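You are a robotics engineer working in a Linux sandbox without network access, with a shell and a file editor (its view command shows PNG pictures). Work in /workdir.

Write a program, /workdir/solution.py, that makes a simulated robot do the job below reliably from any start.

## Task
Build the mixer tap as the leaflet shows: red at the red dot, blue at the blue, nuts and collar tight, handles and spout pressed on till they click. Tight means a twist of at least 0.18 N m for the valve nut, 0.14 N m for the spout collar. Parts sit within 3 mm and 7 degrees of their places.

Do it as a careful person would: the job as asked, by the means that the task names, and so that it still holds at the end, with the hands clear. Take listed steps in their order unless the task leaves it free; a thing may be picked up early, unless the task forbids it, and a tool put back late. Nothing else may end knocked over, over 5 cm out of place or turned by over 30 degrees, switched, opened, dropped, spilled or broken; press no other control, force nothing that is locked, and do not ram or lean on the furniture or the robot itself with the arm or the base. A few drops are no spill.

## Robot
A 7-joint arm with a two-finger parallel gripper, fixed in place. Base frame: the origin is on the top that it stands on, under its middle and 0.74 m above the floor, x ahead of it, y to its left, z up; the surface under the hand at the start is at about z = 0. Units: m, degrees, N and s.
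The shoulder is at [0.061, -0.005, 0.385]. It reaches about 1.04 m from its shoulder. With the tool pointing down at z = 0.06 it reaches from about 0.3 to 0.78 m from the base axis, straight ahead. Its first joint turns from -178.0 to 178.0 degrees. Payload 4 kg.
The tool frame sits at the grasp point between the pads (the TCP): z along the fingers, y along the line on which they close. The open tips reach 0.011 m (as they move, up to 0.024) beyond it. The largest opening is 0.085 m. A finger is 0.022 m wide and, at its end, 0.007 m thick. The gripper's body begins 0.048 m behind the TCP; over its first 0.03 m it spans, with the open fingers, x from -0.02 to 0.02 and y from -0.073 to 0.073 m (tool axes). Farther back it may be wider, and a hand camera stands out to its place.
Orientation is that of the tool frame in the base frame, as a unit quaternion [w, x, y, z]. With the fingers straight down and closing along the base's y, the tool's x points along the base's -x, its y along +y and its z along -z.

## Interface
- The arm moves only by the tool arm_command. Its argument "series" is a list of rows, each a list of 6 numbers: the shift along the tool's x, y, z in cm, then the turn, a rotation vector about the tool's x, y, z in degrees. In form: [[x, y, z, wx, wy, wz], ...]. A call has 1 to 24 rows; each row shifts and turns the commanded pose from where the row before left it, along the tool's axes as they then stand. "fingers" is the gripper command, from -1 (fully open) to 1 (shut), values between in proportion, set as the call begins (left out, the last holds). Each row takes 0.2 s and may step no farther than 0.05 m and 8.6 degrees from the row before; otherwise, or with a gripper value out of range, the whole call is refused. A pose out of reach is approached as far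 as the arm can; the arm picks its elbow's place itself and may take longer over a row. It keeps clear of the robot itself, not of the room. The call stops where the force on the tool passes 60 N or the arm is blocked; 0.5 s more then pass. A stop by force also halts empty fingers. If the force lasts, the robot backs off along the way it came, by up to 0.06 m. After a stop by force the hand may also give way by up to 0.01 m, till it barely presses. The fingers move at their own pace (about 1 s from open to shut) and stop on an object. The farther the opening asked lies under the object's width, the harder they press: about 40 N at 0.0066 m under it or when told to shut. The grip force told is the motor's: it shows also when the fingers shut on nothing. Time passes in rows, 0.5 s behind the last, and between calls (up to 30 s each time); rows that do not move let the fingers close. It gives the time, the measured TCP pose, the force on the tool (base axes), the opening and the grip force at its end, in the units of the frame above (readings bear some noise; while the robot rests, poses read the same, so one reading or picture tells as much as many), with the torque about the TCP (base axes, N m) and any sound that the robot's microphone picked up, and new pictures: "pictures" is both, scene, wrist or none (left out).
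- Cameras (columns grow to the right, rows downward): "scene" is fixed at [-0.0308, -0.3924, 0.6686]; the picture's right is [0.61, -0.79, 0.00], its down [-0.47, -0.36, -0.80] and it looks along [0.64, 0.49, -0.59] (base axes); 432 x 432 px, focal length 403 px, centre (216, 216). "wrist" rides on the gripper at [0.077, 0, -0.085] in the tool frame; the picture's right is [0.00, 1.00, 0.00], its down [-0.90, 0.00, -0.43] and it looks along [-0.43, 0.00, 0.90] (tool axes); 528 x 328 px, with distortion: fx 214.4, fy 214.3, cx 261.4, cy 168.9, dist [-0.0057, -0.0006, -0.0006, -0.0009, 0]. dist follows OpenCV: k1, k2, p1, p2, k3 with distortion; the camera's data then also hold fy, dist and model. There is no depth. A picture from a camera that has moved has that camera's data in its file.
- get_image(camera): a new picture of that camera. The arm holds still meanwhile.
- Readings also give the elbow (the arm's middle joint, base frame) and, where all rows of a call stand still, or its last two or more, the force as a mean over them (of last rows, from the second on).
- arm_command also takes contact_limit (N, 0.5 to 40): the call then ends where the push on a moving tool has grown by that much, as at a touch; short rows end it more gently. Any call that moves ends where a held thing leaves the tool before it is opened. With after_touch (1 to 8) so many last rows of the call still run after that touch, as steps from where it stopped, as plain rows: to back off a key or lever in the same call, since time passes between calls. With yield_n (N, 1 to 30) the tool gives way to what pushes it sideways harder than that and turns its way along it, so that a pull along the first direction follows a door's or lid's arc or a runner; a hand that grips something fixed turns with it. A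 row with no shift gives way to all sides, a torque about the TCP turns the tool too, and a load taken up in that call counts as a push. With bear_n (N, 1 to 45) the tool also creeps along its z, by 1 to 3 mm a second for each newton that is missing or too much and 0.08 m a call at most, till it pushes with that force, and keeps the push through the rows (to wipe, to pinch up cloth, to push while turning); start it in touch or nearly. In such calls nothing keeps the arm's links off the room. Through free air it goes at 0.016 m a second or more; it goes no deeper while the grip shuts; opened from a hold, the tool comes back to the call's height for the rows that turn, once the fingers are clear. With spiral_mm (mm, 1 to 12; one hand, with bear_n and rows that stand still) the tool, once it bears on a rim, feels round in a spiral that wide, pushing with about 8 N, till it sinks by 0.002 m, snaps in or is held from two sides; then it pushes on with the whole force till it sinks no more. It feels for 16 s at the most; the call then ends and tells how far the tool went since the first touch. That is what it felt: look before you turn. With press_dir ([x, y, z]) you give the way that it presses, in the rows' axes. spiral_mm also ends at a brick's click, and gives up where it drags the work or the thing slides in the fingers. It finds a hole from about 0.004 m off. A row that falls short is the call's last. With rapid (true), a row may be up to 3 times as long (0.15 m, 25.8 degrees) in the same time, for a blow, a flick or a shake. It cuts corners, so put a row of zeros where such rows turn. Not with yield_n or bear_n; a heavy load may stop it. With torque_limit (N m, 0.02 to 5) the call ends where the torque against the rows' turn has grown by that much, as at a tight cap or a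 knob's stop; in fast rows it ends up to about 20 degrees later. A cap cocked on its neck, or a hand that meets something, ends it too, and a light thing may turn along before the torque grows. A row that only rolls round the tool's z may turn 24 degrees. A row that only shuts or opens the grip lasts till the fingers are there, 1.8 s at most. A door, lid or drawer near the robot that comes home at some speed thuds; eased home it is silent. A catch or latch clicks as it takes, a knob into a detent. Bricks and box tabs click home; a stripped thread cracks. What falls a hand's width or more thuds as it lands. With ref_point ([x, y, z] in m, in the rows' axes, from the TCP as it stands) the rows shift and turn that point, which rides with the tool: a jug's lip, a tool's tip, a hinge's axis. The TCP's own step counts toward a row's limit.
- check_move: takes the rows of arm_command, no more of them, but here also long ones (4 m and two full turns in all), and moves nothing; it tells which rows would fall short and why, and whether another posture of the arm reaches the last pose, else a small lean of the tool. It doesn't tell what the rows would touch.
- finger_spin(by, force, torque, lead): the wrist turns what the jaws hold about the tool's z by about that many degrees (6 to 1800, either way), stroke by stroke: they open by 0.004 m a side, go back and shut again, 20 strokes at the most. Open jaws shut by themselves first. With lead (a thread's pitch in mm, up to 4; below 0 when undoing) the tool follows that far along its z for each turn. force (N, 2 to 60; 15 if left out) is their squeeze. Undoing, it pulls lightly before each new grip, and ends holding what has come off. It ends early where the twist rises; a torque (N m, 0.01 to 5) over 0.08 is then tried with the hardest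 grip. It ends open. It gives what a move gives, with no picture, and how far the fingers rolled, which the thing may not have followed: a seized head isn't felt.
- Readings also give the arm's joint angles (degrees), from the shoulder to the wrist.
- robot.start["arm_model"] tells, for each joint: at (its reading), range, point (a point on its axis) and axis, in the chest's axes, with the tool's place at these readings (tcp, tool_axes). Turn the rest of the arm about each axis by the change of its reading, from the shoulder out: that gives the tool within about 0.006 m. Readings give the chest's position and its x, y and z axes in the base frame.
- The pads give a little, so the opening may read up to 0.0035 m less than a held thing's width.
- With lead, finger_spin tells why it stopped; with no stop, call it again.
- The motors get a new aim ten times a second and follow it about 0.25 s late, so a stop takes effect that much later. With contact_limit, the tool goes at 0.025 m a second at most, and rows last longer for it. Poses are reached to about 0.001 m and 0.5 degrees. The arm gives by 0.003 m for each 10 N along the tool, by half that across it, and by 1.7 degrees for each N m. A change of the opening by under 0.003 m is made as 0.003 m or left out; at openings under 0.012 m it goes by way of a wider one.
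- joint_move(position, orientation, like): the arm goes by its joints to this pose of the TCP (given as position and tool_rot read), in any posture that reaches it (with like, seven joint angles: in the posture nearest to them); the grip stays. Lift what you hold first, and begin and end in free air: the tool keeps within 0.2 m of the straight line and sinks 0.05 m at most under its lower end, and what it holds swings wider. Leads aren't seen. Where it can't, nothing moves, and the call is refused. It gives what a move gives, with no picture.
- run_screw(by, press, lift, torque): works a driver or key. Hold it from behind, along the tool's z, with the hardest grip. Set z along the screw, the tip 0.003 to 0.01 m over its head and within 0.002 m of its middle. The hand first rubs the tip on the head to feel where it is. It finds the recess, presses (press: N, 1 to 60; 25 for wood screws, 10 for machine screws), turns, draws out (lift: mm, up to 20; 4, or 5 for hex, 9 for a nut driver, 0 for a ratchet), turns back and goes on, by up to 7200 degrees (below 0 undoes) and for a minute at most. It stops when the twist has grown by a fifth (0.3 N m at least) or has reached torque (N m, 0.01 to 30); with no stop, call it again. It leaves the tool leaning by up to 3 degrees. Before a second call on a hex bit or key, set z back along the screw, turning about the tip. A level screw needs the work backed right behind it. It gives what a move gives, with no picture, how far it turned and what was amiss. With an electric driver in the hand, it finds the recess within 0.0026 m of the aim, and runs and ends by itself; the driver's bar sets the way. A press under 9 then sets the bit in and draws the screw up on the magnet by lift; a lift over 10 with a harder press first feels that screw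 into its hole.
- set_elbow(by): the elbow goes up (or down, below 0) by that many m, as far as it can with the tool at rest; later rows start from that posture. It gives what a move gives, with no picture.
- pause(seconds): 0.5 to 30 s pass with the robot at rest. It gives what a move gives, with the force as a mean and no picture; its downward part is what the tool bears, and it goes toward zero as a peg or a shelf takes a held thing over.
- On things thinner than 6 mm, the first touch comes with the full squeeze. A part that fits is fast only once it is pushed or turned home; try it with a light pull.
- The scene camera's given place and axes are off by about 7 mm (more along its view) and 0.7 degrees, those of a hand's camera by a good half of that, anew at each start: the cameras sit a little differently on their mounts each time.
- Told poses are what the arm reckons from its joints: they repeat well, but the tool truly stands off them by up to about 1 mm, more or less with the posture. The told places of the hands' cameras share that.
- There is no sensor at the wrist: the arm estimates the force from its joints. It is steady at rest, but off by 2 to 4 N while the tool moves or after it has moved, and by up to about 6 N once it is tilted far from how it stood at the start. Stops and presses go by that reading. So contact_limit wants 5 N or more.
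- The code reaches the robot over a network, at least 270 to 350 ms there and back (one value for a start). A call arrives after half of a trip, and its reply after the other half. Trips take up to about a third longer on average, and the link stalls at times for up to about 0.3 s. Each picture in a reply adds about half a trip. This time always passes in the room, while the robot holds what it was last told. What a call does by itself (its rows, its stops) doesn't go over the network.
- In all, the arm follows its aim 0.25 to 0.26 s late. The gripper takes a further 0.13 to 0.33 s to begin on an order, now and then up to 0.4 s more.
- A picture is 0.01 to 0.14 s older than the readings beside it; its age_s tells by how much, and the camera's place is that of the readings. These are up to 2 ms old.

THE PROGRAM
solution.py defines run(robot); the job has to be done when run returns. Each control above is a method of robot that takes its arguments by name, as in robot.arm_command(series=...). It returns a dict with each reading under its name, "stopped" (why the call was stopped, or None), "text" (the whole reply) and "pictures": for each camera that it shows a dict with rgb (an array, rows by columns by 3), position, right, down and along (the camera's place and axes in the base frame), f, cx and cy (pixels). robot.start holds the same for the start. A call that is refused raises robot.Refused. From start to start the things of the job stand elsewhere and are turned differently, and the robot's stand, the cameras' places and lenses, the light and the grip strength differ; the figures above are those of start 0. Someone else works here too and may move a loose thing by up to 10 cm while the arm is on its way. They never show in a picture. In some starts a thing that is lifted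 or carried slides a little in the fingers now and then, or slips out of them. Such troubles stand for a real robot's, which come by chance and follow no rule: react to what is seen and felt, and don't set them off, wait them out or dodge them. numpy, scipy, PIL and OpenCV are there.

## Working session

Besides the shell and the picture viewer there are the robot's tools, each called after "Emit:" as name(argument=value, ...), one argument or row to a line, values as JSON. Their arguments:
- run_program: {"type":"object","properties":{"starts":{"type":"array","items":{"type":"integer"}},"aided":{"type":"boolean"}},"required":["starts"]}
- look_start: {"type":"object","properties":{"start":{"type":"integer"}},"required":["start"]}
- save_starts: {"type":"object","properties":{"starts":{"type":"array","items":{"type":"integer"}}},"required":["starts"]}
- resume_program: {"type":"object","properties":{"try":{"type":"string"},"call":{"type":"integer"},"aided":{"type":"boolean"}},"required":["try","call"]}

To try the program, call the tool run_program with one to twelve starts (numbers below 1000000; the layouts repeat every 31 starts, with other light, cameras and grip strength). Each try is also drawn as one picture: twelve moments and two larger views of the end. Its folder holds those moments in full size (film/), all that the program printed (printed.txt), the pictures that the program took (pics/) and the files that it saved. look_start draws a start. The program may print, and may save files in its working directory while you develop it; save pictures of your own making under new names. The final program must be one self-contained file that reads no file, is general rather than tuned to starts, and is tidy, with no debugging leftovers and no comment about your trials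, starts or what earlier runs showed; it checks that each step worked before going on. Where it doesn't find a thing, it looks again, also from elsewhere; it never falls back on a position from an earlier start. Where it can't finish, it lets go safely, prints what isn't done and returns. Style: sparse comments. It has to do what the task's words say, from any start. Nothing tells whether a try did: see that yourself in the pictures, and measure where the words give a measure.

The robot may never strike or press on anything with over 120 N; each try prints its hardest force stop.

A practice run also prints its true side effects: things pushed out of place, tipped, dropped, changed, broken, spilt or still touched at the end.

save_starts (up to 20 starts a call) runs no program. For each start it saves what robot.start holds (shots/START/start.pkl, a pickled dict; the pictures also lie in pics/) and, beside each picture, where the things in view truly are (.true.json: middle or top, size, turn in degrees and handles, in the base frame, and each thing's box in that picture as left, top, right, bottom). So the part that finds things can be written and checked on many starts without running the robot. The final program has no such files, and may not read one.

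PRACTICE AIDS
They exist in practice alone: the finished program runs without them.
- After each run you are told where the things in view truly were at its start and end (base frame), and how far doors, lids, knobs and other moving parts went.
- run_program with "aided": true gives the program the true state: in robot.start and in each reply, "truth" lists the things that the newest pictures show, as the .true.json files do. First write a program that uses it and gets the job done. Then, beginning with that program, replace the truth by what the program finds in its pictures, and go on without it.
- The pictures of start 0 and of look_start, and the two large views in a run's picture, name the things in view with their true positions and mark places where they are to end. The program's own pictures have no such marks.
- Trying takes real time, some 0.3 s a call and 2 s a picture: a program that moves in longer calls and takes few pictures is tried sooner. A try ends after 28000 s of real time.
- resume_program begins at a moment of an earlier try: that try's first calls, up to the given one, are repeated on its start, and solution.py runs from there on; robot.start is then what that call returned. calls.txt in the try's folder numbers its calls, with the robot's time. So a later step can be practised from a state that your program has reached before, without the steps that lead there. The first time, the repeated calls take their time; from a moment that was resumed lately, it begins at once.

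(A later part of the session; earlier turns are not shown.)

```bash
cd /workdir && git log --oneline | head && wc -l src/*.py && cat src/10_base.py src/20_kit.py src/25_hand.py
```

```text
  167 src/10_base.py
   64 src/20_kit.py
   55 src/25_hand.py
  164 src/30_shot.py
  158 src/40_find.py
  149 src/50_arm.py
   98 src/60_table.py
  212 src/70_worker.py
  180 src/80_job.py
 1247 total
"""Builds the mixer tap in the leaflet's order: seals, cartridges, nuts, bush, collar, shrouds,
handles, spout. Lengths are in metres, angles in degrees."""
from dataclasses import dataclass

import cv2
import numpy as np
from scipy import ndimage
from scipy.optimize import least_squares, linear_sum_assignment
from scipy.spatial.transform import Rotation

EX, EY, UP = np.eye(3)


class Trouble(Exception):
    """A step did not work out."""


# ---------------------------------------------------------------- geometry

def unit(v):
    return v / np.maximum(np.linalg.norm(v, axis=-1, keepdims=True), 1e-12)


def wrap(angle, period=360.0):
    return (angle + period / 2) % period - period / 2


def heading(v):
    return float(np.degrees(np.arctan2(v[1], v[0])))


def angle_between(a, b):
    return float(np.degrees(np.arccos(np.clip(unit(a) @ unit(b), -1, 1))))


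def turn(axis, angle):
    return Rotation.from_rotvec(np.asarray(axis, float) * np.radians(angle)).as_matrix()


def lattice(*axes):
    return np.stack(np.meshgrid(*axes, indexing="ij"), -1).reshape(-1, len(axes)).astype(float)


def span(low, high, step):
    return np.linspace(low, high, int(np.ceil((high - low) / step - 1e-9)) + 1)


class Pose:
    def __init__(self, p=(0, 0, 0), R=None):
        self.p = np.array(p, float)
        self.R = np.eye(3) if R is None else np.array(R, float)

    def __matmul__(self, other):
        return Pose(self.out(other.p), self.R @ other.R)

    def out(self, points):
        return np.asarray(points) @ self.R.T + self.p

    def into(self, points):
        return (np.asarray(points) - self.p) @ self.R

    def inverse(self):
        return Pose(-self.p @ self.R, self.R.T)

    def shifted(self, shift):
        return Pose(self.p + shift, self.R)

    def at_height(self, z):
        return Pose([self.p[0], self.p[1], z], self.R)

    def turned(self, axis, angle, about=None):
        about = self.p if about is None else about
        R = turn(axis, angle)
        return Pose(about + R @ (self.p - about), R @ self.R)

    def gap(self, other):
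        """Distance and angle to another pose."""
        angle = np.degrees(Rotation.from_matrix(self.R.T @ other.R).magnitude())
        return np.linalg.norm(other.p - self.p), angle

    @property
    def yaw(self):
        return heading(self.R[:, 0])


def standing(xy, z=0.0, yaw=0.0):
    return Pose([xy[0], xy[1], z], turn(UP, yaw))


def mean_pose(poses):
    return Pose(np.mean([pose.p for pose in poses], axis=0), Rotation.from_matrix([pose.R for pose in poses]).mean().as_matrix())


def hanging(xy, z, yaw):
    """A tool pose with the fingers straight down and the camera towards yaw."""
    return Pose([xy[0], xy[1], z], turn(UP, yaw) @ np.diag([1.0, -1.0, -1.0]))


class Shape:
    """Edge model of a thing: circles (radius, centre), rods (radius, from, to), straight edges.
    The rods of a bare shape only hide what is behind them."""

    def __init__(self, circles=(), rods=(), lines=(), bare=False):
        def point(v):
            return UP * v if np.isscalar(v) else np.array(v, float)
        self.circles = [(r, point(c)) for r, c in circles]
        self.rods = [(r, point(a), point(b)) for r, a, b in rods]
        self.lines = [(point(a), point(b)) for a, b in lines]
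        self.bare = bare

    def outline(self, eye, step):
        """Points and tangents of the edges that are seen from eye, in the thing's own frame."""
        points, tangents, lines = [], [], list(self.lines)
        for r, centre in self.circles:
            a = np.linspace(0, 2 * np.pi, max(8, int(2 * np.pi * r / step)), endpoint=False)
            points.append(centre + r * np.c_[np.cos(a), np.sin(a), 0 * a])
            tangents.append(np.c_[-np.sin(a), np.cos(a), 0 * a])
        for r, a, b in [] if self.bare else self.rods:
            side = r * unit(np.cross(b - a, eye - a))
            lines += [(a + side, b + side), (a - side, b - side)]
        for a, b in lines:
            n = max(1, round(np.linalg.norm(b - a) / step))
            points.append(a + np.outer((np.arange(n) + 0.5) / n, b - a))
            tangents.append(np.tile(unit(b - a), (n, 1)))
        points, tangents = np.vstack(points), np.vstack(tangents)
        seen = ~self.hides(points, eye)
        return points[seen], tangents[seen]

    def hides(self, points, eye, grow=-0.0003):
        """Which points have one of the rods between them and eye."""
        ray = unit(eye - points)
        hidden = np.zeros(len(points), bool)
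        for r, a, b in self.rods:
            axis = unit(b - a)
            height, climb = (points - a) @ axis, ray @ axis + 1e-9
            offset, drift = points - a - np.outer(height, axis), ray - np.outer(climb, axis)
            speed = (drift ** 2).sum(1) + 1e-12
            nearest = -(offset * drift).sum(1) / speed
            chord = nearest ** 2 - ((offset ** 2).sum(1) - (r + grow) ** 2) / speed
            half = np.sqrt(np.maximum(chord, 0))
            ends = np.sort([(-grow - height) / climb,
                            (np.linalg.norm(b - a) + grow - height) / climb], axis=0)
            enter = np.maximum(np.maximum(nearest - half, ends[0]), 0)
            hidden |= enter < np.minimum(nearest + half, ends[1])
        return hidden

    def skin(self, step=0.006):
        """Points on the rods' surfaces."""
        points = []
        for r, a, b in self.rods:
            u = unit(np.cross(b - a, [0.3, 0.5, 0.8]))
            v = unit(np.cross(b - a, u))
            angles = np.linspace(0, 2 * np.pi, max(8, int(2 * np.pi * r / step)), endpoint=False)
            ring = r * (np.outer(np.cos(angles), u) + np.outer(np.sin(angles), v))
            points += [a + t * unit(b - a) + ring for t in span(0, np.linalg.norm(b - a), step)]
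            points += [a + ring[::2] / 2, b + ring[::2] / 2]
        return np.vstack(points)


def loop(corners):
    return list(zip(corners, corners[1:] + corners[:1]))


def rectangle(half_x, half_y, z):
    return loop([(-half_x, -half_y, z), (half_x, -half_y, z), (half_x, half_y, z), (-half_x, half_y, z)])


# ---------------------------------------------------------------- the kit

@dataclass(frozen=True, eq=False)
class Kind:
    """A sort of part. Its frame is at its foot; it is gripped with the finger tips at height tips."""
    name: str
    colour: str
    shape: Shape
    height: float
    width: float
    tips: float
    squeeze: float = 0.012
    period: float = 0.0
    grip_yaw: float = 0.0


def ring(radius, height, hole):
    return Shape([(radius, 0.0005), (radius, height), (hole, height)], [(radius, 0, height)])


def cartridge(colour):
    shape = Shape([(0.0098, 0.0005), (0.0098, 0.019), (0.0039, 0.053)], [(0.0098, 0, 0.019), (0.0039, 0.019, 0.053)])
    return Kind(colour + " cartridge", colour, shape, 0.054, 0.008, 0.034)


def handle(colour):
    arms = [(0.0055, turn(UP, a) @ [0.012, 0, 0.0178], turn(UP, a) @ [0.026, 0, 0.0178]) for a in range(0, 360, 90)]
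    shape = Shape([(0.0123, 0.0005), (0.0072, 0.0277)], [(0.0123, 0, 0.0245)] + arms)
    return Kind(colour + " handle", colour, shape, 0.028, 0.038, 0.008, period=90, grip_yaw=45)


def swan_neck():
    arch = [(0.046 - 0.046 * np.cos(a), 0, 0.111 + 0.046 * np.sin(a)) for a in np.linspace(0, np.pi, 11)]
    bends = [(0, 0, 0.042)] + arch + [(0.092, 0, 0.106)]
    return Shape([], [(0.008, a, b) for a, b in zip(bends, bends[1:])] + [(0.0105, bends[-1], (0.092, 0, 0.088))])


SEAL = Kind("seal", "black", ring(0.0098, 0.0138, 0.0037), 0.014, 0.0195, 0.007, squeeze=0.003)
NUT = Kind("nut", "brass", ring(0.0174, 0.0138, 0.0062), 0.014, 0.035, 0.003)
BUSH = Kind("bush", "pale", ring(0.0111, 0.0265, 0.0086), 0.027, 0.0222, 0.014, squeeze=0.004)
COLLAR = Kind("collar", "pale", ring(0.019, 0.0137, 0.009), 0.014, 0.0385, 0.003)
SHROUD = Kind("shroud", "pale", Shape([(0.0222, 0.0005), (0.0197, 0.0257), (0.0049, 0.027)], [(0.0222, 0, 0.02)]),
              0.027, 0.044, 0.008)
CARTRIDGES = {colour: cartridge(colour) for colour in ("red", "blue")}
HANDLES = {colour: handle(colour) for colour in ("red", "blue")}
SPOUT = Kind("spout", "pale", swan_neck(), 0.166, 0.016, 0.098, period=360, grip_yaw=180)
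SMALL_PARTS = [SEAL, SEAL, NUT, NUT, SHROUD, SHROUD, BUSH, COLLAR, *CARTRIDGES.values(), *HANDLES.values()]

BLOCK_PLATE, BLOCK_TOP = 0.006, 0.047
BLOCK = Shape([(0.0215, BLOCK_TOP), (0.0215, BLOCK_PLATE)], [(0.0215, 0, BLOCK_TOP)], rectangle(0.035, 0.035, BLOCK_PLATE))

# The board's frame: x along it, the coloured dots towards -y.
BOARD_HALF, BOARD_TOP, SOCKET_PITCH, RIM = (0.124, 0.0445), 0.014, 0.075, 0.0711
DOTS = np.array([(-SOCKET_PITCH, -0.0366, BOARD_TOP), (SOCKET_PITCH, -0.0366, BOARD_TOP)])
SOCKET_RADII = {-SOCKET_PITCH: (0.01405, 0.0106), 0.0: (0.0151, 0.012), SOCKET_PITCH: (0.01405, 0.0106)}
BOARD = Shape([(0.0059, dot) for dot in DOTS] + [(r, (x, 0, RIM)) for x, radii in SOCKET_RADII.items() for r in radii],
              [(radii[0], (x, 0, BOARD_TOP), (x, 0, RIM)) for x, radii in SOCKET_RADII.items()],
              rectangle(*BOARD_HALF, BOARD_TOP), bare=True)

# The leaflet's frame: x along its lower edge, leaning back towards +y.
LEAFLET_CORNERS = [(-0.21, 0, 0.002), (0.21, 0, 0.002), (0.21, 0.139, 0.264), (-0.21, 0.139, 0.264)]
LEAFLET = Shape(lines=loop(LEAFLET_CORNERS))


# ---------------------------------------------------------------- the hand

FULL_OPENING = 0.085


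def tip_reach(opening):
    """How far the finger tips stand beyond the TCP; they swing on links."""
    return np.sqrt(0.0575 ** 2 - (opening / 2 - 0.0055) ** 2) - 0.0332


def finger_boxes(opening):
    """Pads, links and palm as (low, high) corners in the tool frame."""
    tip, inner = tip_reach(opening), opening / 2
    boxes = [((-0.02, -0.07, -0.11), (0.02, 0.07, -0.048))]
    for half, near, far, back, front in ((0.011, inner, inner + 0.008, tip - 0.02, tip),
                                         (0.011, inner, inner + 0.014, tip - 0.04, tip - 0.02),
                                         (0.02, inner, inner + 0.031, tip - 0.058, tip - 0.038),
                                         (0.02, inner / 2, min(inner + 0.045, 0.074), -0.06, tip - 0.055)):
        boxes += [((-half, near, back), (half, far, front)), ((-half, -far, back), (half, -near, front))]
    return boxes


WRIST_BOXES = [((0.059, -0.016, -0.115), (0.101, 0.016, -0.072)),
               ((0.03, -0.016, -0.135), (0.08, 0.016, -0.09)),
               ((0.03, -0.051, -0.17), (0.081, 0.051, -0.132)),
               ((-0.059, -0.022, -0.121), (-0.03, 0.022, -0.074))]
WRIST_RODS = [(0.042, -0.23, -0.08), (0.05, -0.37, -0.16)]


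class Hand:
    """The room that the hand takes up at an opening, with the points of what it holds."""

    def __init__(self, opening, load=None):
        own = np.array(finger_boxes(opening) + WRIST_BOXES)
        self.corners = np.vstack([lattice(*box.T) for box in own])
        self.boxes = own if load is None else np.r_[own, [(load.min(0), load.max(0))]]
        self.low, self.high = np.minimum(self.boxes.min((0, 1)), [0, 0, -0.37]), self.boxes.max((0, 1))

    def clearance(self, tools, points, enough=0.02):
        """The least distance from the points at any of the poses; 0 if the hand is in the table."""
        gap = enough
        for tool in tools:
            q = tool.into(points)
            q = q[((q > self.low - gap) & (q < self.high + gap)).all(1)]
            if len(q):
                beyond = np.maximum(np.maximum(self.boxes[:, :1] - q, q - self.boxes[:, 1:]), 0)
                gap = min(gap, np.sqrt((beyond ** 2).sum(2).min()))
                for radius, back, front in WRIST_RODS:
                    aside = np.maximum(np.hypot(q[:, 0], q[:, 1]) - radius, 0)
                    gap = min(gap, np.hypot(aside, q[:, 2] - np.clip(q[:, 2], back, front)).min())
            if gap == 0 or tool.out(self.corners)[:, 2].min() < 0.0005:
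                return 0.0
        return gap

bash: git: command not found
```

```bash
cd /workdir && cat src/30_shot.py src/40_find.py
```

```text
# ---------------------------------------------------------------- pictures

def camera_pose(picture):
    axes = np.c_[picture["right"], picture["down"], picture["along"]]
    return Pose(picture["position"], Rotation.from_matrix(axes).as_matrix())


class Shot:
    """A picture and its camera; mount corrects the told place, axes and focal length."""

    def __init__(self, picture, mount=None, tool=None, opening=None):
        self.picture, self.tool, self.opening = picture, tool, opening
        self.told = camera_pose(picture)
        self.centre = np.array([picture["cx"], picture["cy"]], float)
        self.dist = np.array(picture.get("dist", np.zeros(5)), float)
        self.remount(np.zeros(7) if mount is None else mount)
        self.rgb = cv2.GaussianBlur(np.asarray(picture["rgb"], np.float32), (0, 0), 0.6)
        self.open = self._not_hand(7 if mount is None else 2)
        self.dx = cv2.Sobel(self.rgb, cv2.CV_32F, 1, 0) / 8
        self.dy = cv2.Sobel(self.rgb, cv2.CV_32F, 0, 1) / 8
        xx, xy, yy = (self.dx ** 2).sum(2), (self.dx * self.dy).sum(2), (self.dy ** 2).sum(2)
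        self.grain = 3 * np.sqrt(np.median((xx + yy)[self.open > 0])) + 1.5
        scale = self.open / (xx + yy + self.grain ** 2)
        self.busy = (xx + yy) * scale
        self.edge = np.dstack([(xx - yy) * scale, 2 * xy * scale])
        self.colour = self._colours()

    def remount(self, mount):
        self.eye = self.told @ Pose(mount[:3], Rotation.from_rotvec(mount[3:6]).as_matrix())
        f = self.picture["f"]
        self.focal = np.array([f, self.picture.get("fy", f)]) * (1 + mount[6])

    def _not_hand(self, margin):
        mask = np.ones(self.rgb.shape[:2], np.uint8)
        if self.tool is not None:
            for low, high in finger_boxes(self.opening):
                corners = self.pixels(self.tool.out(lattice(*zip(low, high))))
                cv2.fillConvexPoly(mask, cv2.convexHull(np.rint(corners).astype(np.int32)), 0)
        return cv2.erode(mask, np.ones((2 * margin + 1,) * 2, np.uint8)).astype(np.float32)

    def _colours(self):
        """How much each pixel is of each colour, against the grey of the table."""
        pixels = self.rgb[self.open > 0][::7]
        dull = pixels[np.ptp(pixels, axis=1) <= 0.25 * pixels.max(1)]
        grey = np.median(dull if len(dull) > 100 else pixels, axis=0)
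        r, g, b = np.moveaxis((self.rgb + 4) / (grey + 4), 2, 0)
        top = np.maximum(np.maximum(r, g), b)

        def ramp(value, low, high):
            return np.clip((value - low) / (high - low), 0, 1)
        yellow = (g - b) / (g + b)
        warm = ramp((g - b) / np.maximum(r - b, 0.01), 0.3, 0.45)
        tint = ramp(1 - np.minimum(np.minimum(r, g), b) / top, 0.25, 0.45)
        dark = ramp(top, 0.7, 0.5)
        return {"red": ramp((r - g) / (r + g), 0.12, 0.25) * (1 - warm),
                "blue": ramp((b - r) / (b + r), 0.1, 0.25),
                "brass": ramp(yellow, 0.15, 0.35) * warm,
                "wood": ramp(yellow, 0.06, 0.15) * warm,
                "black": dark * (1 - tint),
                "pale": (1 - dark) * (1 - tint)}

    def pixels(self, points):
        q = self.eye.into(points)
        depth = np.maximum(q[..., 2], 1e-3)
        x, y = np.clip(q[..., 0] / depth, -2.5, 2.5), np.clip(q[..., 1] / depth, -2.5, 2.5)
        k1, k2, p1, p2, k3 = self.dist
        rr = x * x + y * y
        gain = 1 + rr * (k1 + rr * (k2 + rr * k3))
        return np.stack([x * gain + 2 * p1 * x * y + p2 * (rr + 2 * x * x),
                         y * gain + p1 * (rr + 2 * y * y) + 2 * p2 * x * y], -1) * self.focal + self.centre

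    def normals(self, points, tangents):
        along = unit(self.pixels(points + 1e-4 * tangents) - self.pixels(points))
        return np.c_[-along[:, 1], along[:, 0]]

    def pixel_size(self, point):
        return max(self.eye.into(point)[2], 0.02) / self.focal[0]

    def read(self, layer, points):
        return sample(layer, self.pixels(points))

    def sees(self, points):
        return self.read(self.open, points) > 0.99


def sample(layer, pixels):
    flat = np.asarray(pixels, np.float32).reshape(-1, 2)
    block = np.pad(flat, ((0, -len(flat) % 256), (0, 0))).reshape(-1, 256, 2)
    values = cv2.remap(layer, block, None, cv2.INTER_LINEAR).reshape(-1, *layer.shape[2:])
    return values[:len(flat)].reshape(np.shape(pixels)[:-1] + layer.shape[2:])


def edge_scores(shot, shape, pose, shifts, spacing=2.0):
    """How well the picture's edges follow the outline at each shift, and how much of it is in view."""
    points, tangents = shape.outline(pose.into(shot.eye.p), spacing * shot.pixel_size(pose.p))
    points = pose.out(points)
    n = shot.normals(points, tangents @ pose.R.T)
    pixels = shot.pixels(points + shifts[:, None])
    agree = (sample(shot.edge, pixels) * np.c_[n[:, 0] ** 2 - n[:, 1] ** 2, 2 * n[:, 0] * n[:, 1]]).sum(2)
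    return agree.mean(1), sample(shot.open, pixels).mean(1)


def search(shots, shape, poses, shifts, spacing=2.0):
    """The best of the poses, each tried at all shifts, and its score."""
    best = (poses[0], -1.0)
    for pose in poses:
        agree, seen = np.sum([edge_scores(s, shape, pose, shifts, spacing) for s in shots], axis=0)
        scores = agree / np.maximum(seen, 0.6)
        if scores.max() > best[1]:
            best = (pose.shifted(shifts[scores.argmax()]), float(scores.max()))
    return best


def level_shifts(reach, step):
    return lattice(span(-reach, reach, step), span(-reach, reach, step), [0])


def match(shots, shape, pose):
    return search(shots, shape, [pose], np.zeros((1, 3)))[1]


def trace(shot, shape, pose, reach):
    """Pairs outline points with the picture's nearest edges: points, pixels, normals, weights."""
    points, tangents = shape.outline(pose.into(shot.eye.p), 1.5 * shot.pixel_size(pose.p))
    pixels = shot.pixels(pose.out(points))
    normals = shot.normals(pose.out(points), tangents @ pose.R.T)
    offsets = span(-reach, reach, 0.5)
    probes = pixels[:, None] + offsets[:, None] * normals[:, None]
    across = (sample(shot.dx, probes) * normals[:, None, :1] + sample(shot.dy, probes) * normals[:, None, 1:])
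    slope = ndimage.gaussian_filter1d(np.linalg.norm(across, axis=2), 0.8, axis=1, mode="nearest")
    before, here, after = slope[:, :-2], slope[:, 1:-1], slope[:, 2:]
    peaks = ((here > before) & (here >= after)) * here ** 2 / (here ** 2 + (2 * shot.grain) ** 2)
    row = np.arange(len(points))
    col = (peaks * np.exp(-(offsets[1:-1] / reach) ** 2)).argmax(1)
    a, b, c = before[row, col], here[row, col], after[row, col]
    offset = offsets[1:-1][col] + np.clip(0.25 * (c - a) / np.maximum(2 * b - a - c, 1e-6), -0.5, 0.5)
    found = pixels + offset[:, None] * normals
    return points, found, normals, peaks[row, col] * (sample(shot.open, found) > 0.99)


def misfit(shot, pose, pairs):
    points, found, normals, weights = pairs
    return ((shot.pixels(pose.out(points)) - found) * normals).sum(1) * weights


def refine(shots, shape, pose, slides=(EX, EY), spins=(), about=None):
    """Fits the pose to the edges, sliding along and spinning about the given axes only."""
    def moved(x):
        new = pose
        for axis, angle in zip(spins, x[len(slides):]):
            new = new.turned(axis, angle, about)
        return new.shifted(x[:len(slides)] @ np.array(slides) / 1000)

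    x = np.zeros(len(slides) + len(spins))
    for reach in (3.0, 2.0, 2.0):
        pairs = [trace(s, shape, moved(x), reach) for s in shots]

        def residuals(x):
            new = moved(x)
            return np.concatenate([misfit(s, new, p) for s, p in zip(shots, pairs)] + [0.02 * x])
        x = least_squares(residuals, x, loss="cauchy", f_scale=0.5, max_nfev=12).x
    return moved(x)


# ---------------------------------------------------------------- finding things

def peaks(values, size, count):
    """Indices of the highest local maxima."""
    places = np.argwhere((values == ndimage.maximum_filter(values, size)) & (values > 0))
    return places[np.argsort(-values[tuple(places.T)])[:count]]


def board_guesses(shot, count=3):
    """Poses at which a board-sized patch of wood lies on the table."""
    cell = 0.008
    xs, ys = span(-0.3, 0.9, cell), span(-0.84, 0.84, cell)
    ground = lattice(xs, ys, [BOARD_TOP]).reshape(len(xs), len(ys), 3)
    wood = shot.read(shot.colour["wood"] * shot.open, ground)
    window = lattice(*[np.arange(-20, 21) * cell] * 2, [0])
    yaws, scores = np.arange(0, 180, 7.5), []
    for yaw in yaws:
        beyond = (np.abs(window @ turn(UP, yaw))[:, :2] - BOARD_HALF).max(1).reshape(41, 41)
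        inside, around = (beyond < 0) & (beyond > -0.02), (beyond > 0.004) & (beyond < 0.03)
        scores.append(cv2.filter2D(wood, -1, inside / inside.sum() - around / around.sum()))
    best, which = np.max(scores, axis=0), np.argmax(scores, axis=0)
    return [standing((xs[i], ys[j]), 0, yaws[which[i, j]]) for i, j in peaks(best - 0.15, 9, count)]


def find_board(shot):
    """The likeliest pose of the board in one picture, and its score."""
    best = (None, 0.0)
    for guess in board_guesses(shot):
        poses = [guess.turned(UP, flip + a) for flip in (0, 180) for a in span(-7.5, 7.5, 1.5)]
        pose, _ = search([shot], BOARD, poses, level_shifts(0.014, 0.002), 4.0)
        for flip in (0, 180):
            fitted = refine([shot], BOARD, pose.turned(UP, flip), (EX, EY, UP), (UP,))
            score = match([shot], BOARD, fitted)
            if score > best[1]:
                best = (fitted, score)
    return best


def calibrate(shots, board, mount):
    """Fits the hand camera's mount and the board's pose to pictures of the board."""
    fits = []
    for shot in shots:
        pose, _ = search([shot], BOARD, [board.turned(UP, a) for a in (-1.5, 0, 1.5)], level_shifts(0.026, 0.002), 4.0)
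        pose = refine([shot], BOARD, pose, (EX, EY, UP), (UP,))
        if match([shot], BOARD, pose) > 0.4:
            fits.append((shot, pose))
    if len(fits) < 4:
        raise Trouble("the board does not show in the hand camera")
    loose = np.array([0.005] * 3 + [0.01] * 3 + [0.01])

    def settle(x):
        for shot, _ in fits:
            shot.remount(x[:7] * loose)
        return standing(x[7:9] / 1000, 0, x[9])

    x = np.r_[mount / loose, 1000 * board.p[:2], board.yaw]
    for _ in range(3):
        pairs = [(shot, trace(shot, BOARD, pose, 2.0)) for shot, pose in fits]

        def residuals(x):
            pose = settle(x)
            return np.concatenate([misfit(shot, pose, p) for shot, p in pairs] + [0.3 * x[:7]])
        x = least_squares(residuals, x, loss="soft_l1", f_scale=0.3, max_nfev=30).x
        fits = [(shot, settle(x)) for shot, _ in fits]
    return x[:7] * loose, settle(x)


def best_views(shots, point, count=5):
    """The pictures that show a point from nearest by."""
    return sorted((s for s in shots if s.sees(point)), key=lambda s: np.linalg.norm(s.eye.p - point))[:count]


def share(shots, colour, points):
    """How much of what shows at the points is of that colour."""
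    seen = sum(s.read(s.open, points).sum() for s in shots)
    return sum(s.read(s.colour[colour] * s.open, points).sum() for s in shots) / max(seen, 1)


def find_leaflet(shots, board):
    behind = board @ standing((0, 0.25))
    views = best_views(shots, behind.p, 6)
    shifts = lattice(span(-0.2, 0.2, 0.05), span(-0.12, 0.15, 0.003), [0]) @ board.R.T
    pose, _ = search(views, Shape(lines=LEAFLET.lines[:1]), [behind.turned(UP, a) for a in span(-15, 15, 1)], shifts, 8.0)
    shifts = lattice(span(-0.2, 0.2, 0.003), span(-0.09, 0.03, 0.003), [0]) @ pose.R.T
    pose = refine(views, LEAFLET, search(views, LEAFLET, [pose], shifts, 16.0)[0], spins=(UP,))
    return pose, match(views, LEAFLET, pose)


def table_map(shots, board, layer, height):
    """The mean of a picture layer over the table round the board, with the cells' places."""
    xs, ys = span(-0.56, 0.56, 0.003), span(-0.4, 0.4, 0.003)
    cells = board.out(lattice(xs, ys, [height])).reshape(len(xs), len(ys), 3)
    total, weight = 0.0, 1e-6
    for shot in shots:
        pixels = shot.pixels(cells)
        nearness = sample(shot.open, pixels) / np.linalg.norm(cells - shot.eye.p, axis=2) ** 6
        total, weight = total + nearness * sample(layer(shot), pixels), weight + nearness
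    return total / weight, cells


def in_block(block, yaw):
    return standing(block.p, BLOCK_PLATE, yaw)


def fit_spout(shots, block):
    """The spout's pose in its block, and its score."""
    views = best_views(shots, block.p + 0.12 * UP, 6)
    if not views:
        return block, 0.0
    pose, _ = search(views, SPOUT.shape, [in_block(block, a) for a in range(0, 360, 4)], level_shifts(0.002, 0.002), 4.0)
    pose = refine(views, SPOUT.shape, pose, spins=(UP,))
    return pose, match(views, SPOUT.shape, pose)


def find_block(shots, board, bare_table):
    wood, cells = table_map(shots, board, lambda s: s.colour["wood"], BLOCK_PLATE)
    wood = ndimage.gaussian_filter(wood * bare_table(cells), 5)
    best = (None, 0.0)
    for i, j in peaks(wood - 0.25, 15, 6):
        views = best_views(shots, cells[i, j], 4)
        poses = [standing(cells[i, j], 0, a) for a in range(0, 90, 6)]
        pose = refine(views, BLOCK, search(views, BLOCK, poses, level_shifts(0.02, 0.0025), 4.0)[0], spins=(UP,))
        best = max(best, (pose, match(views, BLOCK, pose)), key=lambda found: found[1])
    return best


def likeness(shots, kind, pose):
    """Edge score of a part at a pose, lessened where its colour is missing."""
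    skin = pose.out(kind.shape.skin())
    fit = min(1, share(shots, kind.colour, skin) / 0.3)
    if kind.colour in ("pale", "black"):
        fit *= np.clip(1.3 - 2 * sum(share(shots, colour, skin) for colour in ("red", "blue", "brass")), 0, 1)
    return fit * match(shots, kind.shape, pose)


def fit_standing(shots, kind, near, reach=0.012):
    """The pose of a part that stands on the table near a place, and its likeness."""
    step = np.clip(1.2 * shots[0].pixel_size(near), 0.001, 0.002)
    poses = [standing(near, 0, a) for a in np.arange(0, kind.period or 1, 10)]
    pose, _ = search(shots, kind.shape, poses, level_shifts(reach, step), 3.0)
    pose = refine(shots, kind.shape, pose, spins=(UP,) if kind.period else ())
    return pose, likeness(shots, kind, pose)


def roundness(shot):
    """High where edges of all directions lie close together, as round a small thing."""
    def spread(layer):
        return cv2.GaussianBlur(layer, (0, 0), 5)
    mixed = spread(shot.busy ** 2) - np.linalg.norm(spread(shot.edge * shot.busy[..., None]), axis=2)
    return np.log(np.maximum(mixed / 0.01, 1))


def likely_spots(shots, board, bare_table, count):
    values, cells = table_map(shots, board, roundness, 0.012)
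    values = ndimage.gaussian_filter(np.exp(values) * bare_table(cells), 2)
    return [cells[i, j] for i, j in peaks(values - 5, 9, count)]
```

```bash
cd /workdir && cat src/50_arm.py src/60_table.py
```

```text
# ---------------------------------------------------------------- the arm

SHOULDER = np.array([0.06, 0.0, 0.385])
UPPER_ARM, FOREARM, WRIST_TO_TCP = 0.4208, 0.3143, 0.3095


def polar(tool):
    """A tool pose as radius, azimuth and height about the shoulder, then roll and lean."""
    azimuth = heading(tool.p - SHOULDER)
    R = turn(UP, -azimuth) @ tool.R
    lean = unit(np.cross(-UP, R[:, 2])) * angle_between(-UP, R[:, 2])
    roll = heading((turn(lean, -1) @ R)[:, 0])
    return np.array([np.hypot(*(tool.p - SHOULDER)[:2]), azimuth, tool.p[2], roll, lean[0], lean[1]])


def from_polar(c):
    return standing(SHOULDER, 0, c[1]) @ hanging((c[0], 0), c[2], c[3]).turned([c[4], c[5], 0], 1)


def line(start, end, step=0.047, angle=8.2):
    """Poses that lead straight from start to end."""
    distance, total = start.gap(end)
    count = max(1, int(np.ceil(max(distance / step, total / angle))))
    spin = Rotation.from_matrix(end.R @ start.R.T).as_rotvec(degrees=True)
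    return [start.turned(spin, t).shifted(t * (end.p - start.p)) for t in np.arange(1, count + 1) / count]


def arc(start, end):
    """Poses that lead round the shoulder from one polar pose to another."""
    d = end - start
    length = np.linalg.norm([d[0], np.radians(d[1]) * max(start[0], end[0]), d[2]])
    count = max(1, int(length / 0.05), int(abs(d[1] + d[3]) / 8.6))
    while True:
        poses = [from_polar(start + t * d) for t in np.linspace(0, 1, count + 1)]
        if (np.array([a.gap(b) for a, b in zip(poses, poses[1:])]) < (0.048, 8.4)).all():
            return poses[1:]
        count += 1


def through(corners, step=0.047, angle=8.2):
    return [pose for a, b in zip(corners, corners[1:]) for pose in line(a, b, step, angle)]


def strain(tool):
    """How awkward a pose is for the arm with its elbow up; infinite if it is out of reach."""
    wrist = tool.p - WRIST_TO_TCP * tool.R[:, 2] - SHOULDER
    stretch = np.linalg.norm(wrist)
    if not 0.25 < stretch < 0.732:
        return np.inf
    side = unit(np.cross(UP, wrist))
    along = (UPPER_ARM ** 2 - FOREARM ** 2 + stretch ** 2) / (2 * stretch)
    elbow = along * unit(wrist) + np.sqrt(UPPER_ARM ** 2 - along ** 2) * np.cross(unit(wrist), side)
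    bend = angle_between(wrist - elbow, tool.R[:, 2])
    swivel = abs(heading([tool.R[:, 2] @ np.cross(side, unit(wrist - elbow)), tool.R[:, 2] @ side]))
    if bend > 115:
        return np.inf
    excess = [(stretch - 0.7) / 0.02, (0.28 - stretch) / 0.02, (bend - 104) / 8, (12 - bend) / 12,
              min(swivel - 45, 90) / 45, (abs(polar(tool)[3]) - 135) / 30]
    return float((np.maximum(excess, 0) ** 2).sum())


class Arm:
    """The robot's calls in terms of poses. aim is the commanded pose, tool the measured one."""

    def __init__(self, robot):
        self.robot = robot
        self.take(robot.start)
        self.aim = self.tool

    def take(self, reading):
        w, x, y, z = reading["tool_rot"]
        self.tool = Pose(reading["position"], Rotation.from_quat([x, y, z, w]).as_matrix())
        self.opening, self.joints = reading["width"], np.array(reading["joint angles"])
        self.reading = reading

    def rows(self, poses):
        return [np.r_[100 * a.into(b.p), Rotation.from_matrix(a.R.T @ b.R).as_rotvec(degrees=True)].tolist()
                for a, b in zip([self.aim] + poses, poses)]

    def send(self, poses, opening=None, **options):
        """Moves through the poses; gives the reason if it ended early."""
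        if opening is not None:
            options["fingers"] = float(np.clip(1 - 2 * opening / FULL_OPENING, -1, 1))
        for first in range(0, len(poses), 24):
            batch = poses[first:first + 24]
            self.take(self.robot.arm_command(series=self.rows(batch), **options))
            stop = self.reading["stopped"] or ("out of reach" if "out of reach" in self.reading["text"] else None)
            if stop:
                way = unit(batch[-1].p - self.aim.p)
                on_line = self.aim.shifted(way * (way @ (self.tool.p - self.aim.p)))
                self.aim = on_line if "row's line" in stop else self.tool
                return stop
            self.aim = batch[-1]
        return None

    def grip(self, opening):
        self.send([self.aim], opening)

    def twist(self):
        return self.reading["ft_torque"][2]

    def polar(self):
        """Where the tool is; the last joint tells on which side of a half turn the roll lies."""
        c = polar(self.aim)
        c[3] = self.joints[6] + wrap(c[3] - self.joints[6])
        return c

    def rolled(self, angle, step, shift):
        """Poses that turn the hand about its own axis, counterclockwise seen from above, while it shifts."""
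        count = max(1, int(np.ceil(abs(angle) / step)))
        return [self.aim.turned(-self.aim.R[:, 2], t * angle).shifted(t * shift) for t in np.arange(1, count + 1) / count]

    def reaches(self, poses):
        stride = -(-len(poses) // 24)
        return "fall short" not in self.robot.check_move(series=self.rows(poses[::-stride][::-1]))["text"]

    def move(self, poses, opening=None, **options):
        stop = self.send(poses, opening, **options)
        if stop:
            raise Trouble(stop)

    def settle(self, target, tolerance=0.0005):
        """Brings the measured pose onto target. Tiny steps stick, so each goes by way of a short rise."""
        for _ in range(3):
            error = target.p - self.tool.p
            if np.hypot(*error[:2]) < tolerance and abs(error[2]) < 0.001 and self.tool.gap(target)[1] < 0.6:
                return
            goal = Pose(self.aim.p + error, target.R @ self.tool.R.T @ self.aim.R)
            self.move(through([self.aim, goal.shifted(0.004 * UP), goal, goal]))

    def raise_elbow(self):
        if abs(self.joints[2]) > 30:
            self.take(self.robot.set_elbow(by=0.3))
            self.aim = self.tool

    def feel(self, shift, limit=5):
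        """Moves slowly until something is touched; tells whether it was."""
        stop = self.send(line(self.aim, self.aim.shifted(shift), 0.003), contact_limit=limit)
        if stop and "force on the tool changed" not in stop:
            raise Trouble(stop)
        return bool(stop)

    def bear(self, force, rows=8, **options):
        """Pushes straight down; gives what the robot tells of it."""
        self.send([self.aim] * rows, bear_n=force, press_dir=(-UP @ self.aim.R).tolist(), **options)
        self.aim = self.tool
        return self.reading["text"]


# ---------------------------------------------------------------- what is where

def cuboid(low, high, step):
    """Points on the faces of a box."""
    points = lattice(*[span(a, b, step) for a, b in zip(low, high)])
    return points[(np.isclose(points, low) | np.isclose(points, high)).any(1)]


STAND_POINTS = np.vstack([cuboid((-0.117, -0.132, 0.05), (0.122, 0.242, 0.112), 0.015),
                          Shape(rods=[(0.11, 0, 0.05), (0.04, (-0.065, 0.185, 0.1), (-0.065, 0.185, 0.8)),
                                      (0.065, (0.06, 0, 0.1), (0.06, 0, 0.45))]).skin(0.02)])
BOARD_POINTS = np.vstack([cuboid((-0.124, -0.0445, 0), (0.124, 0.0445, BOARD_TOP), 0.007),
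                          cuboid((-0.143, -0.01, 0), (0.143, 0.01, 0.005), 0.007),
                          cuboid((-SOCKET_PITCH, -0.011, 0.03), (SOCKET_PITCH, 0.011, 0.05), 0.007)]
                         + [Shape(rods=[(0.022, BOARD_TOP, 0.06), (0.015, 0.06, RIM)]).skin() + x * EX
                            for x in SOCKET_RADII])
LEAFLET_POINTS = np.vstack([lattice(span(-0.212, 0.212, 0.012), span(0, 1, 0.035)) @ [EX, (0, 0.135, 0.266)],
                            lattice([-0.212, 0.212], span(0, 1, 0.04)) @ [EX, (0, -0.056, 0.266)] + 0.195 * EY,
                            lattice(span(-0.8, 0.8, 0.03), [0.22], span(0, 0.5, 0.03))])


@dataclass(eq=False)
class Part:
    kind: Kind
    pose: Pose = None
    fitted: bool = False

    def points(self):
        return self.pose.out(self.kind.shape.skin())


class Table:
    """Where the things are. A part whose pose is None has to be looked for."""

    def __init__(self, board):
        self.board, self.leaflet, self.block = board, None, None
        self.spout = Part(SPOUT)
        self.parts = [Part(kind) for kind in SMALL_PARTS] + [self.spout]

    def points(self, without=None):
        """Points on everything that the hand must keep clear of."""
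        groups = [STAND_POINTS, self.board.out(BOARD_POINTS)]
        groups += [part.points() for part in self.parts if part.pose and part is not without]
        if self.leaflet:
            groups.append(self.leaflet.out(LEAFLET_POINTS))
        if self.block:
            groups.append(self.block.out(np.r_[BLOCK.skin(), cuboid((-0.035, -0.035, 0), (0.035, 0.035, BLOCK_PLATE), 0.006)]))
        return np.vstack(groups)

    def bare(self, cells):
        """Which places nothing known stands on."""
        def within(pose, half_x, half_y):
            return (np.abs(pose.into(cells)[..., :2]) < (half_x, half_y)).all(-1)
        taken = within(self.board, 0.126, 0.047) | within(self.board, 0.143, 0.012)
        taken |= np.hypot(cells[..., 0], cells[..., 1]) < 0.11
        if self.leaflet:
            taken |= within(self.leaflet @ standing((0, 0.2)), 0.215, 0.205)
        if self.block:
            taken |= within(self.block, 0.037, 0.037)
        for part in self.parts:
            if part.pose:
                taken |= np.linalg.norm((cells - part.pose.p)[..., :2], axis=-1) < part.kind.width / 2 + 0.01
        return ~taken

    def update(self, shots):
        """Finds the leaflet, the spout and all loose parts anew."""
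        leaflet, score = find_leaflet(shots, self.board)
        note("leaflet", leaflet.p, score)  #DEV
        self.leaflet = leaflet if score > 0.35 else self.leaflet
        loose = [part for part in self.parts if not part.fitted]
        self.block = None
        for part in loose:
            part.pose = None
        block, score = find_block(shots, self.board, self.bare)
        note("block", block and block.p, score)  #DEV
        self.block = block if score > 0.2 else None
        if self.block and self.spout in loose:
            spout, score = fit_spout(shots, block)
            note("spout", spout.p, spout.yaw, score)  #DEV
            self.spout.pose = spout if score > 0.2 else None
        for _ in range(2):
            self.assign(shots, [part for part in loose if not part.pose and part is not self.spout])

    def assign(self, shots, missing):
        """Shares out the likely spots among the missing parts."""
        fits = []
        for spot in likely_spots(shots, self.board, self.bare, len(missing) + 8) if missing else []:
            views = best_views(shots, spot, 4)
            if views:
                fits.append({kind: fit_standing(views, kind, spot) for kind in {part.kind for part in missing}})
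        scores = np.array([[fit[part.kind][1] for part in missing] for fit in fits]).reshape(len(fits), len(missing))
        for row, col in sorted(zip(*linear_sum_assignment(-scores)), key=lambda cell: -scores[cell]):
            pose, score = fits[row][missing[col].kind]
            note("found", missing[col].kind.name, pose.p, round(pose.yaw), round(score, 2))  #DEV
            if score > 0.33 and self.bare(pose.p):
                missing[col].pose = pose
```

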